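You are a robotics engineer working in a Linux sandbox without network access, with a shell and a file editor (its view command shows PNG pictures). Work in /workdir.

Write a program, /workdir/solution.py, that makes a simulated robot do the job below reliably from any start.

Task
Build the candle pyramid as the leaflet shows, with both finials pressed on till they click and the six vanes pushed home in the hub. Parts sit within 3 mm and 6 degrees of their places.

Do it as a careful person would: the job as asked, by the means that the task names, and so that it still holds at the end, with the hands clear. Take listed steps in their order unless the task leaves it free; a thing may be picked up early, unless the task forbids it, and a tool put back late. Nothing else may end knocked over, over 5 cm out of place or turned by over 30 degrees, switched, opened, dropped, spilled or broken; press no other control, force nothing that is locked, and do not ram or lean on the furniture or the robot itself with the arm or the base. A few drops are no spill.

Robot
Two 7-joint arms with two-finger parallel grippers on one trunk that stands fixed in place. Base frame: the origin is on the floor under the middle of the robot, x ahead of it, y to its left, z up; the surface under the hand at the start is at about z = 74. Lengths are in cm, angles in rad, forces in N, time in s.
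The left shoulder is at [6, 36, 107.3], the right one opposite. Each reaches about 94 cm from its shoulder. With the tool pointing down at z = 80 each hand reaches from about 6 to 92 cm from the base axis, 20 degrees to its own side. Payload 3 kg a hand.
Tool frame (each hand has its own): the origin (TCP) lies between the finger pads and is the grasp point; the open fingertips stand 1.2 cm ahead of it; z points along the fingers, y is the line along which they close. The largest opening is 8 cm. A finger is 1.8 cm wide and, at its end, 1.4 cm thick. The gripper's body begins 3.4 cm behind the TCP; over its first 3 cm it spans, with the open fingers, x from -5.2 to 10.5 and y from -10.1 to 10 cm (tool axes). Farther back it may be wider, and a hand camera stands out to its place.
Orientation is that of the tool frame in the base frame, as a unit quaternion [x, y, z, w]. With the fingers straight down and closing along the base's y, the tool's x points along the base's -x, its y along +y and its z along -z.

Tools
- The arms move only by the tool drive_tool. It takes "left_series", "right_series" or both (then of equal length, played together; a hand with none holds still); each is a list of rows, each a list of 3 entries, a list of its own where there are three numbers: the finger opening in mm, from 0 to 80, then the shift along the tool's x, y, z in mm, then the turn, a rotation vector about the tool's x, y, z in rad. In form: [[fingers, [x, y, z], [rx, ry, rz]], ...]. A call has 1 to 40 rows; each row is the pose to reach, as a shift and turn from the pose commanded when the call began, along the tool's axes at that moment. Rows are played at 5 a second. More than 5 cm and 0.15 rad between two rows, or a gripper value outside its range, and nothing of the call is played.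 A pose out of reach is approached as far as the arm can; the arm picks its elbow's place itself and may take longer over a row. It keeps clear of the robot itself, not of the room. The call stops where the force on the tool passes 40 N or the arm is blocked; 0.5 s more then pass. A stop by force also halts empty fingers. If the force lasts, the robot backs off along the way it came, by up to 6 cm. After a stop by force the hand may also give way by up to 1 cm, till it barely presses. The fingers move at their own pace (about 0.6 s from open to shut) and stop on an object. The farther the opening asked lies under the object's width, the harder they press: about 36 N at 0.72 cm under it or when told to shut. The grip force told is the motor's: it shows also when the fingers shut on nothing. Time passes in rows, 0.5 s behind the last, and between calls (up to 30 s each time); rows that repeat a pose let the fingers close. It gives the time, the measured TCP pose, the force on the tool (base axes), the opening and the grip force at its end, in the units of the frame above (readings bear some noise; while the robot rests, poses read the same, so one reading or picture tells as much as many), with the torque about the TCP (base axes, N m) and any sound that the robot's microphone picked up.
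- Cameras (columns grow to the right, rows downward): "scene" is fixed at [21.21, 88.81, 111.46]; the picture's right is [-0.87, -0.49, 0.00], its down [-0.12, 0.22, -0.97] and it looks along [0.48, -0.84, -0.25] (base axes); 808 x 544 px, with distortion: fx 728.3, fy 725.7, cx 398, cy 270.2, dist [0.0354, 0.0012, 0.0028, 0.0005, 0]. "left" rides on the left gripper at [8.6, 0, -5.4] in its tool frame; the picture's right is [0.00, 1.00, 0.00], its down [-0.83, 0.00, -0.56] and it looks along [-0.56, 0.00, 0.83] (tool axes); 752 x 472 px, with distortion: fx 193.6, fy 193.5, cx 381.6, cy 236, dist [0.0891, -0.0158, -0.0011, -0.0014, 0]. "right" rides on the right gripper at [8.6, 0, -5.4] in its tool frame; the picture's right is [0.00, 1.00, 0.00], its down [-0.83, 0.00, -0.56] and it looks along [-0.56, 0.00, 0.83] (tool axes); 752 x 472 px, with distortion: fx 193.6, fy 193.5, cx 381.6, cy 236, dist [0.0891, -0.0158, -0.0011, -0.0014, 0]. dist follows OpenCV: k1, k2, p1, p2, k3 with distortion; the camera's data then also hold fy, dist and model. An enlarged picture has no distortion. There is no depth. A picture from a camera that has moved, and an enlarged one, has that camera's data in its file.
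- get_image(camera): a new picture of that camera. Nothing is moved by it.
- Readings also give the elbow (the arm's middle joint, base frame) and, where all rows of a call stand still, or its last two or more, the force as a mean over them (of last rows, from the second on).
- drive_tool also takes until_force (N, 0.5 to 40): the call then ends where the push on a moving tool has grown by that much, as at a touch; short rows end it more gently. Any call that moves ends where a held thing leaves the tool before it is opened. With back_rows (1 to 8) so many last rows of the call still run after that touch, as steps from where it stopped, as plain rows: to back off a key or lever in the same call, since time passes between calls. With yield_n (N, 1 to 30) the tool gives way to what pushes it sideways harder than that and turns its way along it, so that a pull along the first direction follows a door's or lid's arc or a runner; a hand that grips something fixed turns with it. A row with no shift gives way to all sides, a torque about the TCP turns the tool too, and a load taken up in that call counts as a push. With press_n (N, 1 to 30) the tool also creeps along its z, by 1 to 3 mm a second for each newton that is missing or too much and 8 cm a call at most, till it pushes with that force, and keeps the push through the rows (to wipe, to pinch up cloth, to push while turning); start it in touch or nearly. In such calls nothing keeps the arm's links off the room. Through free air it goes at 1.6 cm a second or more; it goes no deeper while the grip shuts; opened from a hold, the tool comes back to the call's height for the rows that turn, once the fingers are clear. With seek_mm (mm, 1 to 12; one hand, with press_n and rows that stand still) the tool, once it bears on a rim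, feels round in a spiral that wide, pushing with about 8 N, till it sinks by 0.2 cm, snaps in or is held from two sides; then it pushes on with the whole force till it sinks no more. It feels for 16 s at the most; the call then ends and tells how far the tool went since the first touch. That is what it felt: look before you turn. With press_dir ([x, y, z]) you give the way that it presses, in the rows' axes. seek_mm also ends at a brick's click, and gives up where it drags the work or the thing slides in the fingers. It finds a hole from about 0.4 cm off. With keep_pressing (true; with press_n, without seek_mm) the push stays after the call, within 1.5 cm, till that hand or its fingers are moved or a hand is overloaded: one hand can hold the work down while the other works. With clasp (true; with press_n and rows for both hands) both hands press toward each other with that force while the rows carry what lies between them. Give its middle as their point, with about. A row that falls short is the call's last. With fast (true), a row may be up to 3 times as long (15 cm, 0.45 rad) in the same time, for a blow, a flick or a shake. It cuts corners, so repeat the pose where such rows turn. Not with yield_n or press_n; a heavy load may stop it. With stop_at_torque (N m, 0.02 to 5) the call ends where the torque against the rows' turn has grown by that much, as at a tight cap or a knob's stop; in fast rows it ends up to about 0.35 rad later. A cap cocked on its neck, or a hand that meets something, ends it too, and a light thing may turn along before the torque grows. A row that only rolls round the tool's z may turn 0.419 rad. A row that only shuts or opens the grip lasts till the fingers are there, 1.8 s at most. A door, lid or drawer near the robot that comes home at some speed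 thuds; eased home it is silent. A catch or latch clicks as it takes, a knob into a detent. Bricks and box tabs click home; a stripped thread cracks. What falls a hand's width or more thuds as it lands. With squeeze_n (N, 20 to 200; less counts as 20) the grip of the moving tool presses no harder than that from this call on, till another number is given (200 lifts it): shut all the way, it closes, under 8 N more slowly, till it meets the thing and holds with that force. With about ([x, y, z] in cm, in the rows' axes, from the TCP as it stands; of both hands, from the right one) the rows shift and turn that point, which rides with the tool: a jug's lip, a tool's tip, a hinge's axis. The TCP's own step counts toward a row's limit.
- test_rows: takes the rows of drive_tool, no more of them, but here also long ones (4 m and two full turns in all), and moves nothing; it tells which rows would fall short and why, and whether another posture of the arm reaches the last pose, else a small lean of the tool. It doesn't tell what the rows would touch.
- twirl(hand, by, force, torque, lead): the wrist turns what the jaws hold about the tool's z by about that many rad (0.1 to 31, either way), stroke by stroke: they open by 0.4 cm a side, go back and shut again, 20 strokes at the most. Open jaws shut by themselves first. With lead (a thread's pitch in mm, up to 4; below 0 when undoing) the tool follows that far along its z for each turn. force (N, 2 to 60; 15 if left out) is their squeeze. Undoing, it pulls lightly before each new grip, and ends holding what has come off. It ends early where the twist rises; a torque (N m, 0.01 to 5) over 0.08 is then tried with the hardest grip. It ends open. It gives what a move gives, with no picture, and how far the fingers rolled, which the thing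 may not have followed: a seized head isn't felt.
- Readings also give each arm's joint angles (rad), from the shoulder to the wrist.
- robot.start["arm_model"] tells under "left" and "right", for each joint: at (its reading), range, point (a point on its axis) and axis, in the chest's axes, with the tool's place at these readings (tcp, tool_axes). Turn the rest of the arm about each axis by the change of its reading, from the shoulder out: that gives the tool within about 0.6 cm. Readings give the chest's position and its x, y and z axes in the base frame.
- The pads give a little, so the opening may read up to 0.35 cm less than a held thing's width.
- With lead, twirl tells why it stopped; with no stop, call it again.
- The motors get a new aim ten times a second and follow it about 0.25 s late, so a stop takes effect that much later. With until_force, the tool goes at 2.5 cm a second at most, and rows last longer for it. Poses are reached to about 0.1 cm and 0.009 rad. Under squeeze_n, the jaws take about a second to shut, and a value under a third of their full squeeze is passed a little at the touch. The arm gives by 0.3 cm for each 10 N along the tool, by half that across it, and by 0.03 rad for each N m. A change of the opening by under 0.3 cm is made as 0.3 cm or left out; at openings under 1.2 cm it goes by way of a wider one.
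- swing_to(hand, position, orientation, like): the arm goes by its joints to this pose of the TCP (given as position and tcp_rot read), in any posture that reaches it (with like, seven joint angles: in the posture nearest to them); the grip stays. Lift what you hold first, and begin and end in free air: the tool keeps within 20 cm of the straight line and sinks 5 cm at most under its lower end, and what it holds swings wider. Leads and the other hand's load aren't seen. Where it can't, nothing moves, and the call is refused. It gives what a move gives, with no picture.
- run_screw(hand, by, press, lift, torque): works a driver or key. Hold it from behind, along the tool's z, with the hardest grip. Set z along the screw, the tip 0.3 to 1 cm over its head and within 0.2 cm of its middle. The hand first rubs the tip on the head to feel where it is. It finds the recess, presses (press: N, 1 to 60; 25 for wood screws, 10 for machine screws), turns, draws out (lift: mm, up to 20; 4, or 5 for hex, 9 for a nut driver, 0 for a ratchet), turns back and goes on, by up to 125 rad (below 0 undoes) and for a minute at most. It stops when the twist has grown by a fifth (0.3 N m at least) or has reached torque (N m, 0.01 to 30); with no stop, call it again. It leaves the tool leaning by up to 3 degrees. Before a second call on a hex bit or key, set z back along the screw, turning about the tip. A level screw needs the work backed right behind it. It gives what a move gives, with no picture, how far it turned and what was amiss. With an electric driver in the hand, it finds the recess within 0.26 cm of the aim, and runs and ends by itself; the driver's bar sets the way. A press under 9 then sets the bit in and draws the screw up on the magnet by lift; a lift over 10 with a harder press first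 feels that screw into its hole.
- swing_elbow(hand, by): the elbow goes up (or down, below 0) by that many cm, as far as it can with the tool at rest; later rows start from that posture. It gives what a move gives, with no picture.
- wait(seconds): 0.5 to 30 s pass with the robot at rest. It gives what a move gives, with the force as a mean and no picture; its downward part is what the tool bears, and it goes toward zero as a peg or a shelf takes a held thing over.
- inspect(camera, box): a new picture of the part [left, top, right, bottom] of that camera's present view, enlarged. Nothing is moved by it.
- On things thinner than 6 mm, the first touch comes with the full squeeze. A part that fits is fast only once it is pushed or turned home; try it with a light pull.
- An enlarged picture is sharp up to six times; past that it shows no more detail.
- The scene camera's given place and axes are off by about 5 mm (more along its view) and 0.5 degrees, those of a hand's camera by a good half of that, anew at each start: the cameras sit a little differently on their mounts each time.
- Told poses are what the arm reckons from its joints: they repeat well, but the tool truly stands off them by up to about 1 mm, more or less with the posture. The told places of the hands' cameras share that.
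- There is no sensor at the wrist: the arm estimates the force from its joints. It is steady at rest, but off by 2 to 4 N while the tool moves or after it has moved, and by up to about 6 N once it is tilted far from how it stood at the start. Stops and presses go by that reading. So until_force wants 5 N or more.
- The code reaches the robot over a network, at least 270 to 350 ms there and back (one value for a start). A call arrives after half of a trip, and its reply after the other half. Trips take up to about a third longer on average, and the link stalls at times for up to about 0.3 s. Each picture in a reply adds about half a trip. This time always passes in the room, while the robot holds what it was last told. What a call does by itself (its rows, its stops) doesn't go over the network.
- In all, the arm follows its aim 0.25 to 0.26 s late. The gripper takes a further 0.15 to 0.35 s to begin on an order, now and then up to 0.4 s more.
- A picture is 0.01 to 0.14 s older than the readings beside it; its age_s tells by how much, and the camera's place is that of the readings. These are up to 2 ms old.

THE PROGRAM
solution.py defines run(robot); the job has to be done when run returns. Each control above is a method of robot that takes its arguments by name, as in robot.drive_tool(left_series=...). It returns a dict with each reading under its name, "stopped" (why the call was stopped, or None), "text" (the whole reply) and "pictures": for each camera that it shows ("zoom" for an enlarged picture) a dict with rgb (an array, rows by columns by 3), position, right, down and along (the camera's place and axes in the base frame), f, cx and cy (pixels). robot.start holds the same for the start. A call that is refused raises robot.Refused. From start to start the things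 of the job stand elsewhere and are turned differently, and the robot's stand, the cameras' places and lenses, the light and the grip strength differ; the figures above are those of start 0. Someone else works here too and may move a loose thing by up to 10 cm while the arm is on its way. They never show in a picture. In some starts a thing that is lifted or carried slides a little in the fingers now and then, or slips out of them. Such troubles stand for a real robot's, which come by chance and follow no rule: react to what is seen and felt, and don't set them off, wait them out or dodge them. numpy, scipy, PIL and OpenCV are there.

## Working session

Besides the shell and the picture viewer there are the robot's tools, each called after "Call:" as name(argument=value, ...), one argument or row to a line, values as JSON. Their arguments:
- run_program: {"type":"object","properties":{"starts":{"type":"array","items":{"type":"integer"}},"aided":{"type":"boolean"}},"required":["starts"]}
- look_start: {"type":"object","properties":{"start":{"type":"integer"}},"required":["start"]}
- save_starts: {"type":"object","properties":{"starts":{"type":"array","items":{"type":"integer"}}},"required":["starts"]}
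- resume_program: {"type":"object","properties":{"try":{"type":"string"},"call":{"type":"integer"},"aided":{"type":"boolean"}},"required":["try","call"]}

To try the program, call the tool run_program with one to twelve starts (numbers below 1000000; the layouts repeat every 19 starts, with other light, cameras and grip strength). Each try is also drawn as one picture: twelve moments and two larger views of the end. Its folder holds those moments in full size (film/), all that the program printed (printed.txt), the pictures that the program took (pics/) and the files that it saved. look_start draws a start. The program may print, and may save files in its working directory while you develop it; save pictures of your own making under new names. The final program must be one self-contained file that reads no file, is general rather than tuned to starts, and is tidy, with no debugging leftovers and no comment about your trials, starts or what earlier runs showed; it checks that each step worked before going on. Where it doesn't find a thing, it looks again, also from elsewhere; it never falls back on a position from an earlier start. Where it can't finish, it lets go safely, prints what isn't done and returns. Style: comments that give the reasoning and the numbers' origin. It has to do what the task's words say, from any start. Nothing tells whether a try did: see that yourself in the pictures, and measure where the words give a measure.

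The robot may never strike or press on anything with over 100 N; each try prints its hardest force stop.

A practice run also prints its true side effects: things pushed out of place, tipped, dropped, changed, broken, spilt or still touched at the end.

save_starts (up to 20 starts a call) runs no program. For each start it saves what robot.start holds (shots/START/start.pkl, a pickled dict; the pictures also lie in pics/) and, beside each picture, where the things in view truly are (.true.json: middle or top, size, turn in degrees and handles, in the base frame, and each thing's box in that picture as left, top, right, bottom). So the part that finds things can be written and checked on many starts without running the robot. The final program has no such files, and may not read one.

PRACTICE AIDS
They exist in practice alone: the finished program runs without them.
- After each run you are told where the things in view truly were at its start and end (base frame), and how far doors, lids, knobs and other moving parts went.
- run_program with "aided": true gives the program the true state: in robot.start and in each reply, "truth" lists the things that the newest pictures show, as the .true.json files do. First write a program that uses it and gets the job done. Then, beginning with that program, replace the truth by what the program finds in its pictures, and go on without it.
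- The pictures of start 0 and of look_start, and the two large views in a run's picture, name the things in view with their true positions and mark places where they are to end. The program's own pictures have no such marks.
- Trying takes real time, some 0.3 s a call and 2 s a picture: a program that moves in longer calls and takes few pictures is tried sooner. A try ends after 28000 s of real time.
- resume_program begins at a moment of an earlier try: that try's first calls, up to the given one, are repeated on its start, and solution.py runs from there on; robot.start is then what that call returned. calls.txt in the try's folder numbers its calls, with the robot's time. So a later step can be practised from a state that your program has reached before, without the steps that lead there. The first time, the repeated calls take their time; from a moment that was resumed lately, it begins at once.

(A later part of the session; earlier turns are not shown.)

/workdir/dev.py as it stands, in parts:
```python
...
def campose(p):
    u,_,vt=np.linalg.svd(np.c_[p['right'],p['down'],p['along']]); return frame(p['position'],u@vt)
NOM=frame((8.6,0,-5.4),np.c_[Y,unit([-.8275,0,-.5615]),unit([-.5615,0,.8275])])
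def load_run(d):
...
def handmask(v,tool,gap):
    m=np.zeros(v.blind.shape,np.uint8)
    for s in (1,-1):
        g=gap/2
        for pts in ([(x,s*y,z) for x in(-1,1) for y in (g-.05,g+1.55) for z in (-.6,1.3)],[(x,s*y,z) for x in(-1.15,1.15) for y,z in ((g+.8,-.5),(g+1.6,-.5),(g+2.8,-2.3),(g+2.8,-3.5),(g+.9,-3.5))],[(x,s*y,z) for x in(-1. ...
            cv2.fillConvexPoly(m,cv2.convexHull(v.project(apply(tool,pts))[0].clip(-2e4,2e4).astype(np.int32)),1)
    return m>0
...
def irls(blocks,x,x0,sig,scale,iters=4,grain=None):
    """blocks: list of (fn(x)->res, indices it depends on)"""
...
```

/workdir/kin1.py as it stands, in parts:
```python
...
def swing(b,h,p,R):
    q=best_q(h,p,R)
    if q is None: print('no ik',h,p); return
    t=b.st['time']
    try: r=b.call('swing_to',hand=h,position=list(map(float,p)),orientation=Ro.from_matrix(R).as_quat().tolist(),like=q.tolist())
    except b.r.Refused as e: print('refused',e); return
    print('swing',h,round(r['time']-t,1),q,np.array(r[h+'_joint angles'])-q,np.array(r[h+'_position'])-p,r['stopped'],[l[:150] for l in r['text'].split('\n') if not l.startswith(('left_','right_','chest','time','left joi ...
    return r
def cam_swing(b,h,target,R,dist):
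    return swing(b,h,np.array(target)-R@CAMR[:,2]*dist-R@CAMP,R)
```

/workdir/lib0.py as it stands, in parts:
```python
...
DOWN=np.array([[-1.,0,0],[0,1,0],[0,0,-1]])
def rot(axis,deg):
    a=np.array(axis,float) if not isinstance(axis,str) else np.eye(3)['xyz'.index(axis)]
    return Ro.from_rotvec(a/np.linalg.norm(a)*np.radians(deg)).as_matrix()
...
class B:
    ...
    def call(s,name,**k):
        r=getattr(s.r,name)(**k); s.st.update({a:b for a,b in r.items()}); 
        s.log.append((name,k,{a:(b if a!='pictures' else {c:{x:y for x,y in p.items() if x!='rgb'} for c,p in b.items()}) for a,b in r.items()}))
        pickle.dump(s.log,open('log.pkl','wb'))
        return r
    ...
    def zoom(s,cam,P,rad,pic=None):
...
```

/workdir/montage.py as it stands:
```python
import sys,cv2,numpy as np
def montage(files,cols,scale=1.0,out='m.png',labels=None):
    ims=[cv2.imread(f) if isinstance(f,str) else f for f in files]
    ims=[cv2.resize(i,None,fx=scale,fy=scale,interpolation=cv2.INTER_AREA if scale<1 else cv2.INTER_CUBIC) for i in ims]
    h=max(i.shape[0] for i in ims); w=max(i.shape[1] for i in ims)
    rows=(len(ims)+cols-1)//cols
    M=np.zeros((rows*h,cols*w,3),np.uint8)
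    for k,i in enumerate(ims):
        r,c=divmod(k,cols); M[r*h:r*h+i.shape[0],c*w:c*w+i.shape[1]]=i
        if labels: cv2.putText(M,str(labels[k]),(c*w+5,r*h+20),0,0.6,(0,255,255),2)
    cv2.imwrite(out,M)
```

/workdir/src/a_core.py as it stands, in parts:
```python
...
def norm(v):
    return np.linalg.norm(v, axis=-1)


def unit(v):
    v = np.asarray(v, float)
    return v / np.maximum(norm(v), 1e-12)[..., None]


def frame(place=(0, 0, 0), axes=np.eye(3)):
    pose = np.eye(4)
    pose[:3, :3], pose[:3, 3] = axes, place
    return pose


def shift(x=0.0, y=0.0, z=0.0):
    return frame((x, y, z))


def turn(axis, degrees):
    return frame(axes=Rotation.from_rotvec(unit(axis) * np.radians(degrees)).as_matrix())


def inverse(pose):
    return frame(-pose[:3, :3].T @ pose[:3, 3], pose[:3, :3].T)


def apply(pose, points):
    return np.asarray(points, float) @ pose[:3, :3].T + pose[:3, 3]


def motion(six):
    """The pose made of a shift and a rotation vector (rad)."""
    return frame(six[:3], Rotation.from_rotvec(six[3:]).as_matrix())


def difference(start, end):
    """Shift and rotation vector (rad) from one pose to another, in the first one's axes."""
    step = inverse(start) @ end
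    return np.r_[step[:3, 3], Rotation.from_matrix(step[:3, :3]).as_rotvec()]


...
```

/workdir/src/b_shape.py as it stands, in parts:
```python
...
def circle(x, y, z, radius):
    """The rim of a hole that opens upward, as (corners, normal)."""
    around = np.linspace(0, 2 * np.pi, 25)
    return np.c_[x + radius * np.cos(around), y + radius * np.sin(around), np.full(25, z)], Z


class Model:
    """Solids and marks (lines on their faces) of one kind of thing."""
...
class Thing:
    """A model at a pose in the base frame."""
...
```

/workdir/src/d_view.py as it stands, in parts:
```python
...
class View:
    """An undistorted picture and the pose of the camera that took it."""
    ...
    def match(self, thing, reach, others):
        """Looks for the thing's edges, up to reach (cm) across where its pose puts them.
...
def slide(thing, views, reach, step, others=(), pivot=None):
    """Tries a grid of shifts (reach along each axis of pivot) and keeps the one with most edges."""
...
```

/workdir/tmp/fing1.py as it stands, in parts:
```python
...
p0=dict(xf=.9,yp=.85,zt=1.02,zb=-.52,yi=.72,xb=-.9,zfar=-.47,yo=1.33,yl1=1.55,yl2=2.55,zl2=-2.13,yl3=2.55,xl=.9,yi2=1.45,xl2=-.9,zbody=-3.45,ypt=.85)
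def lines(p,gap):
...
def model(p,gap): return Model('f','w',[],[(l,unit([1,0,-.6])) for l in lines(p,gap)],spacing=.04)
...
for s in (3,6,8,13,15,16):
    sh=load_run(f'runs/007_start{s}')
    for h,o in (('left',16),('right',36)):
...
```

View /workdir/tmp/m.png

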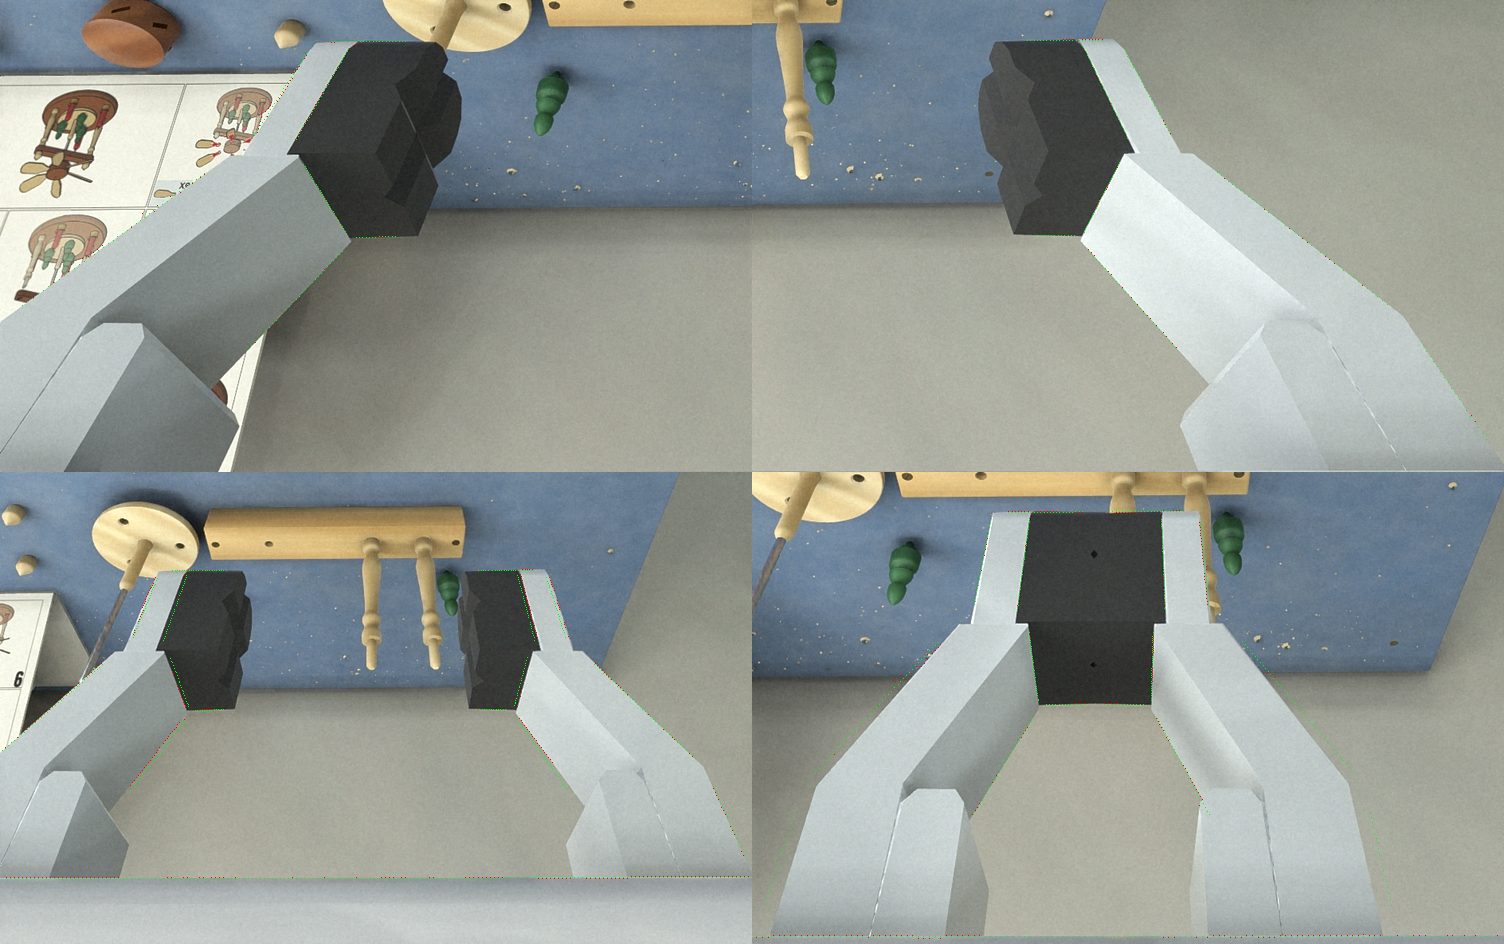

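```bash
cd /workdir && cat > tmp/fing2.py <<'EOF'
import sys; sys.path.insert(0,'/workdir')
from dev import *
src=open('tmp/fing1.py').read(); exec(src[src.index("names="):src.index("cams=[]")])
MODE=sys.argv[1]
p0.update(xf=.88,yp=.88,ypt=.88,zt=1.1,zb=-.5,yi=.75,yo=1.37,yl1=1.7,yl2=2.55,yl3=2.65,xl=.9,xl2=-.9,zfar=.83,yi2=1.4)
free=[n for n in names if n not in('zl2',)]; nf=len(free)
G=dict(cr=7.4,ca=50,cz=3.8,co=1.154,ci=.87,bz=2.9,bo=.952,bi=.41,hx=7,hz=2.27,hr=.41); gn=list(G); ng=len(gn)
def rings(g):
    c=[(g['cr']*np.cos(a),g['cr']*np.sin(a)) for a in np.radians([g['ca'],180-g['ca'],180+g['ca'],-g['ca']])]
    return np.array([(x,y,g['cz'],g[r]) for x,y in c for r in('co','ci')]+[(0,0,g['bz'],g['bo']),(0,0,g['bz'],g['bi'])]+[(s*g['hx'],0,g['hz'],g['hr']) for s in(1,-1)])
cams=[]; bases=[]
for s in (3,6,8,13,15,16):
    sh=load_run(f'runs/007_start{s}'); tr=[t for t in sh[0]['truth'] if 'base' in t['name']][0]; bases.append(frame(tr['centre'][:2]+[74])@turn(Z,tr['yaw']))
    for h,o in (('left',16),('right',36)):
        c=dict(s=s,h=h,sh=sh[o:o+4],bs=[x for x in sh[o-16:o] if x['pic']['f']>300]); cams.append(c)
        vs=[View(x['pic'],NOM) for x in c['sh']]
        t=Thing(model(p0,8),np.eye(4)); slide(t,vs[:2],(.9,.7,.9),.1); fit(t,vs[:2],(.5,.5,.5,.5,.5,.5),.2); c['M']=inverse(t.pose)@NOM
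oc=nf+ng; ob=oc+7*12
x=np.r_[[p0[n] for n in free],[G[n] for n in gn],np.concatenate([np.r_[difference(NOM,c['M']),-.15] for c in cams]),np.zeros(18)]
x0=x.copy(); x0[oc:ob]=np.tile([0]*6+[-.15],12)
sig=np.r_[[.2]*nf,[.1,.3,.1,.05,.05,.1,.05,.05,.1,.1,.05],np.tile([.2,.2,.3,.004,.004,.004,.1],12),np.tile([.05,.05,.01],6)]
for rng in (.25,.15,.1,.06,.05,.04):
    p=dict(p0,**dict(zip(free,x))); g=dict(zip(gn,x[nf:])); bl=[]; tag=[]; ov=[]
    for i,c in enumerate(cams):
        ci=oc+7*i; M=NOM@motion(x[ci:ci+6])
        for j,sh in enumerate(c['sh']):
            gap=sh['gap'] if j<3 else x[ci+6]
            v=View(sh['pic'],M); L=np.array(lines(p,gap)); m=model(p,gap); ov.append((v,m))
            P,n,uv,cl=v.match(Thing(m,np.eye(4)),rng,[]); k=cl>.5; P,n,uv=P[k][::2],n[k][::2],uv[k][::2]
            d=L[:,1]-L[:,0]; u=(((P[:,None]-L[:,0])*d).sum(2)/(d*d).sum(1)).clip(0,1); li=norm(L[:,0]+u[...,None]*d-P[:,None]).argmin(1); u=u[np.arange(len(P)),li]
            def fn(x,ci=ci,v=v,gap=gap,j=j,li=li,u=u,n=n,uv=uv):
                L=np.array(lines(dict(p0,**dict(zip(free,x))),gap if j<3 else x[ci+6])); q=apply(inverse(NOM@motion(x[ci:ci+6])),L[li,0]+u[:,None]*(L[li,1]-L[li,0]))
                return ((v.centre+v.f*q[:,:2]/q[:,2:]-uv)*n).sum(1)*9/v.f
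            bl.append((fn,list(range(nf))+list(range(ci,ci+7)))); tag.append(j)
        bi=ob+3*(i//2); BP=lambda x,bi=bi,i=i: shift(x[bi],x[bi+1])@bases[i//2]@turn(Z,np.degrees(x[bi+2]))
        Rg=rings(g); bm=Model('b','b',[],[circle(*r) for r in Rg],spacing=.15)
        for sh in c['bs']:
            T=sh['tool'] if MODE=='reading' else sh['told']@inverse(NOM)
            v=View(sh['pic'],T@M); v.blind=handmask(v,T,8.)
            P,n,uv,cl=v.match(Thing(bm,BP(x)),rng*1.2,[]); k=cl>.5; P,n,uv=P[k],n[k],uv[k]
            if len(P)<30: continue
            ri=(abs(norm(P[:,None,:2]-Rg[:,:2])-Rg[:,3])+abs(P[:,None,2]-Rg[:,2])).argmin(1); dr=np.c_[unit(P[:,:2]-Rg[ri,:2]),0*ri]
            def fn(x,ci=ci,v=v,T=T,BP=BP,ri=ri,dr=dr,n=n,uv=uv):
                R=rings(dict(zip(gn,x[nf:])))[ri]; q=apply(inverse(T@NOM@motion(x[ci:ci+6]))@BP(x),R[:,:3]+R[:,3:]*dr)
                return ((v.centre+v.f*q[:,:2]/q[:,2:]-uv)*n).sum(1)*q[:,2]/v.f*.3
            bl.append((fn,list(range(nf,oc))+list(range(ci,ci+6))+list(range(bi,bi+3)))); tag.append(4)
    x,sd=irls(bl,x,x0,sig,max(rng/5,.008))
    print(rng,[round(10*np.median(np.abs(np.concatenate([f(x) for (f,_),t in zip(bl,tag) if t==j])))/(.3 if j==4 else 1),3) for j in range(5)])
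p=dict(p0,**dict(zip(free,x))); print({k:round(float(v),3) for k,v in p.items()}); print({k:round(float(v),3) for k,v in zip(gn,x[nf:])})
D=x[oc:ob].reshape(-1,7); print(D); print(D.mean(0)); print(x[ob:].reshape(-1,3).T)
pickle.dump((p,{(c['s'],c['h']):NOM@motion(d[:6]) for c,d in zip(cams,D)}),open(f'tmp/fing2{MODE}.pkl','wb'))
EOF
export OMP_NUM_THREADS=1; (python3 tmp/fing2.py told > tmp/o1.txt 2>&1 &  python3 tmp/fing2.py reading > tmp/o2.txt 2>&1; wait); cat tmp/o1.txt; sed -n '6,8p;21p' tmp/o2.txt
```

```text
0.25 [np.float64(0.043), np.float64(0.051), np.float64(0.059), np.float64(0.058), np.float64(0.598)]
0.15 [np.float64(0.043), np.float64(0.052), np.float64(0.05), np.float64(0.053), np.float64(0.411)]
0.1 [np.float64(0.045), np.float64(0.052), np.float64(0.05), np.float64(0.048), np.float64(0.284)]
0.06 [np.float64(0.044), np.float64(0.047), np.float64(0.046), np.float64(0.043), np.float64(0.218)]
0.05 [np.float64(0.043), np.float64(0.047), np.float64(0.048), np.float64(0.042), np.float64(0.207)]
0.04 [np.float64(0.043), np.float64(0.045), np.float64(0.047), np.float64(0.042), np.float64(0.204)]
{'xf': 0.834, 'yp': 0.946, 'zt': 1.011, 'zb': -0.549, 'yi': 0.803, 'xb': 1.348, 'zfar': 0.884, 'yo': 1.442, 'yl1': 1.578, 'yl2': 2.444, 'zl2': -2.13, 'yl3': 2.555, 'xl': 0.94, 'yi2': 1.436, 'xl2': -0.992, 'zbody': -3.385, 'ypt': 0.948}
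{'cr': 7.394, 'ca': 49.997, 'cz': 3.848, 'co': 1.15, 'ci': 0.866, 'bz': 2.938, 'bo': 0.949, 'bi': 0.311, 'hx': 6.994, 'hz': 2.329, 'hr': 0.405}
[[ 0.406  0.055  0.14  -0.001  0.003  0.    -0.225]
 [-0.076  0.213  0.083  0.     0.002  0.002 -0.221]
 [ 0.055  0.008 -0.337  0.002  0.001 -0.    -0.225]
 [ 0.246 -0.071 -0.216  0.001  0.006 -0.001 -0.219]
 [ 0.165  0.146  0.677 -0.006  0.002  0.001 -0.232]
 [ 0.131 -0.088 -0.089 -0.004 -0.001  0.    -0.227]
 [-0.109 -0.081  0.157 -0.004 -0.005  0.001 -0.234]
 [ 0.004 -0.054  0.496 -0.006  0.003  0.001 -0.227]
 [ 0.142  0.228 -0.036  0.002  0.006 -0.002 -0.226]
 [-0.24   0.316  0.055 -0.002  0.001  0.004 -0.226]
 [-0.212 -0.154  0.45  -0.005  0.001  0.005 -0.237]
 [-0.057  0.164  0.033  0.002  0.001  0.005 -0.228]]
[ 0.038  0.057  0.118 -0.002  0.002  0.001 -0.227]
[[ 0.005 -0.013 -0.045 -0.058  0.026 -0.076]
 [ 0.049  0.011  0.061  0.066  0.013  0.068]
 [-0.    -0.003 -0.008 -0.006 -0.007 -0.008]]
0.04 [np.float64(0.033), np.float64(0.047), np.float64(0.046), np.float64(0.043), np.float64(0.235)]
{'xf': 0.835, 'yp': 0.95, 'zt': 0.95, 'zb': -0.61, 'yi': 0.807, 'xb': 1.432, 'zfar': 0.852, 'yo': 1.445, 'yl1': 1.539, 'yl2': 2.398, 'zl2': -2.13, 'yl3': 2.562, 'xl': 0.948, 'yi2': 1.405, 'xl2': -0.988, 'zbody': -3.472, 'ypt': 0.951}
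{'cr': 7.394, 'ca': 49.988, 'cz': 3.853, 'co': 1.149, 'ci': 0.862, 'bz': 2.941, 'bo': 0.952, 'bi': 0.308, 'hx': 6.995, 'hz': 2.334, 'hr': 0.401}
[ 0.046  0.092  0.059 -0.001  0.001  0.002 -0.232]
```

```bash
cd /workdir
cat > tmp/t1.py <<'EOF'
import sys; sys.path.insert(0,'/workdir')
from dev import *
for s in range(19):
    st=pickle.load(open(f'shots/{s}/start.pkl','rb')); T={}
    for f in glob.glob(f'shots/{s}/pics/*.true.json'):
        for t in json.load(open(f))['things']: T[t['name'],tuple(t['centre'])]=t
    d=[difference(frame(st[h+'_position'],Rotation.from_quat(st[h+'_tcp_rot']).as_matrix())@NOM,campose(st['pictures'][h])) for h in HANDS]
    g=lambda n:' '.join(f"({t['centre'][0]:.0f},{t['centre'][1]:.0f},{t['yaw']:.0f}"+(f",t{t['tilt']}" if t['tilt'] else '')+')' for k,t in T.items() if n in k[0])
    c=min([t['centre'] for k,t in T.items() if 'red' in k[0]],key=lambda c:c[1])
    print(s,round(max(norm(x[:3]) for x in d),2),'cand',c[:2],'base',g('base'),'tt',g('turnt'),'bar',g('cross'),'hub',g('hub'),'trees',g('tree'))
EOF
python3 tmp/t1.py
cat > e6.py <<'EOF'
def run(robot):
    b=B(robot)
    import io,contextlib
    with contextlib.redirect_stdout(io.StringIO()):
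      swing(b,'right',[38,-34,108],DOWN)
      def look(h,C,rad,views):
        for az,tilt,d in views:
            if cam_swing(b,h,C,rot('z',az)@rot('y',tilt)@DOWN,d): b.zoom(h,C,rad)
      look('left',[48.9,37.9,76.8],3.5,[(0,-25,19),(40,0,17),(-40,30,19)])
      look('left',[56.4,25.5,77],9,[(0,-20,24),(60,0,24),(-60,20,26)])
      look('left',[73.5,29,81],10,[(0,-20,30),(-40,-10,30),(20,20,32)])
      look('left',[73.4,8,80],9,[(0,-25,29),(-40,-10,30),(0,20,32)])
      swing(b,'left',[38,34,108],DOWN)
      look('right',[58.3,-20,75.3],5,[(0,-15,17),(0,34,19),(-70,0,17),(60,0,18)])
      look('right',[58.3,-30.5,75.3],10,[(0,0,22),(0,34,24)])
      look('right',[72.7,-29.5,75],6,[(0,-10,20),(-70,0,21),(-30,25,21)])
      look('right',[77.9,-17.7,75.2],3,[(0,-25,18),(-50,-15,18),(-20,10,20)])
      swing(b,'right',[45,-25,110],rot('y',-30)@DOWN); b.call('inspect',camera='right',box=[0,0,752,472])
      swing(b,'right',[50,-15,112],rot('z',-70)@rot('y',-30)@DOWN); b.call('inspect',camera='right',box=[0,0,752,472])
      swing(b,'right',[62,-10,108],rot('z',-70)@rot('y',-20)@DOWN); b.call('inspect',camera='right',box=[0,0,752,472])
      swing(b,'right',[38,-34,108],DOWN)
EOF
cat lib0.py kin1.py e6.py > solution.py
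```

```text
0 0.13 cand [61.4, 18.0] base (73,-1,95) tt (75,45,-111) bar (83,-24,81) hub (74,-24,-92) trees (61,9,130,t103) (89,4,38) (90,17,99)
1 0.1 cand [66.4, 23.0] base (79,6,-9) tt (75,50,-24) bar (82,-37,-100) hub (78,-15,-87) trees (60,14,136) (78,40,-60) (64,47,73)
2 0.11 cand [51.4, 18.0] base (57,1,-79) tt (62,20,-110,t23) bar (68,-30,100) hub (70,-16,-100) trees (42,37,75) (56,40,101) (43,8,-97)
3 0.08 cand [56.4, 18.0] base (52,-0,-133) tt (73,8,54) bar (73,-30,169) hub (78,-18,-70) trees (49,38,-50) (84,12,-140) (81,38,-103)
4 0.12 cand [66.4, 18.0] base (81,4,99) tt (93,26,-30) bar (84,-47,67) hub (79,-16,-70) trees (60,23,-116) (60,2,32) (76,40,-24)
5 0.14 cand [51.4, 23.0] base (80,18,-33) tt (56,49,110) bar (67,-38,39) hub (68,-10,-88) trees (74,41,3) (43,10,-140) (52,13,138,t103)
6 0.1 cand [56.4, 23.0] base (45,2,20) tt (80,21,145,t24) bar (75,-41,-87) hub (76,-13,-63) trees (49,28,45) (83,11,-85) (78,38,-174)
7 0.08 cand [66.4, 13.0] base (71,-3,80) tt (90,-1,77) bar (83,-49,-102) hub (80,-29,-113) trees (60,25,-108) (69,38,-163) (57,6,-151)
8 0.08 cand [56.4, 23.0] base (47,4,-120) tt (85,15,-19) bar (79,-2,-97) hub (69,-18,-67) trees (72,17,-43) (82,24,-95) (52,24,-121)
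9 0.1 cand [56.4, 23.0] base (70,2,-9) tt (85,27,10) bar (76,-32,-86) hub (69,-15,-86) trees (72,46,-143) (50,33,140) (49,3,112)
10 0.11 cand [56.4, 23.0] base (65,5,-95) tt (80,26,141,t24) bar (73,-32,162) hub (78,-11,-83) trees (68,34,65,t103) (51,1,-137) (80,16,10)
11 0.08 cand [61.4, 18.0] base (64,-1,-6) tt (88,16,-87) bar (76,-43,99) hub (76,-17,-119) trees (69,38,95) (54,19,93) (84,27,136)
12 0.11 cand [56.4, 13.0] base (65,-5,-52) tt (49,21,2) bar (73,-48,54) hub (74,-24,-78) trees (58,41,-16,t103) (78,25,90) (82,15,-105)
13 0.13 cand [51.4, 18.0] base (51,0,-179) tt (78,15,-169) bar (67,-49,-85) hub (70,-19,-105) trees (62,28,112) (65,13,-47) (65,41,-102)
14 0.13 cand [61.4, 23.0] base (69,9,-94) tt (88,37,113) bar (79,-42,0) hub (81,-19,-97) trees (54,9,98) (85,6,92) (56,16,155)
15 0.09 cand [51.4, 23.0] base (38,1,-8) tt (72,24,167,t3) bar (70,-40,103) hub (66,-7,-85) trees (62,6,-87) (72,48,-78) (70,7,-1)
16 0.1 cand [51.4, 23.0] base (46,4,-56) tt (75,20,86,t27) bar (72,-27,-84) hub (64,-15,-97) trees (47,23,-23) (80,24,48) (43,32,122)
17 0.11 cand [56.4, 23.0] base (60,1,98) tt (50,48,175,t20) bar (73,-41,-97) hub (72,-18,-84) trees (61,16,143) (66,39,149) (80,7,94)
18 0.1 cand [51.4, 23.0] base (59,5,-174) tt (64,27,79,t22) bar (71,-33,-103) hub (64,-14,-102) trees (63,47,-95) (44,38,-2) (75,34,-120)
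```

Call:
run_program(
  starts=[3],
  aided=true,
)

```text
start 3: the program ran to its end; ended at 96 s after 55 calls; force stops 0; side effects: none; picture: runs/009_start3/film.png
truly, at the start (base frame, cm): candle pyramid base middle [51.7, -0.5, 75.9], turned -133.0 degrees; pyramid turntable middle [73.4, 8.0, 82.3], turned 54.0 degrees; little green tree middle [48.9, 37.9, 76.8], turned -50.0 degrees; little green tree middle [84.4, 12.5, 76.8], turned -140.0 degrees; little green tree middle [81.1, 38.1, 76.8], turned -103.0 degrees; red candle middle [56.4, 33.0, 77.7], turned -90.0 degrees; red candle middle [56.4, 28.0, 77.7], turned -90.0 degrees; red candle middle [56.4, 23.0, 77.7], turned -90.0 degrees; red candle middle [56.4, 18.0, 77.7], turned -90.0 degrees; pale pyramid post middle [73.5, 30.0, 82.5], turned -90.0 degrees; pale pyramid post middle [73.5, 35.0, 82.5], turned -90.0 degrees; pyramid crossbar middle [72.7, -29.5, 74.7], turned 169.0 degrees; fan hub middle [77.9, -17.7, 75.2], turned -70.0 degrees; fan vane middle [58.3, -18.0, 75.4], turned 0.0 degrees; fan vane middle [58.3, -23.0, 75.4], turned 0.0 degrees; fan vane middle [58.3, -28.0, 75.4], turned 0.0 degrees
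truly, at the end (base frame, cm): candle pyramid base middle [51.7, -0.5, 75.9], turned -133.0 degrees; pyramid turntable middle [73.4, 8.0, 82.3], turned 54.0 degrees; little green tree middle [48.9, 37.9, 76.8], turned -50.0 degrees; little green tree middle [84.4, 12.5, 76.8], turned -140.0 degrees; little green tree middle [81.1, 38.1, 76.8], turned -103.0 degrees; red candle middle [56.4, 33.0, 77.7], turned -90.0 degrees; red candle middle [56.4, 28.0, 77.7], turned -90.0 degrees; red candle middle [56.4, 23.0, 77.7], turned -90.0 degrees; red candle middle [56.4, 18.0, 77.7], turned -90.0 degrees; pale pyramid post middle [73.5, 30.0, 82.5], turned -90.0 degrees; pale pyramid post middle [73.5, 35.0, 82.5], turned -90.0 degrees; pyramid crossbar middle [72.7, -29.5, 74.7], turned 169.0 degrees; fan hub middle [77.9, -17.7, 75.2], turned -70.0 degrees; fan vane middle [58.3, -18.0, 75.4], turned 0.0 degrees; fan vane middle [58.3, -23.0, 75.4], turned 0.0 degrees; fan vane middle [58.3, -28.0, 75.4], turned 0.0 degrees
```

```bash
cd /workdir && python3 -c "
from montage import montage
import glob
f=sorted(glob.glob('runs/009_start3/pics/*zoom.png')); print(len(f))
montage(f[:12],3,.8,'tmp/m.png',list(range(12)))
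montage(f[12:],3,.8,'tmp/m2.png',list(range(12,30)))
"
```

```text
26
```

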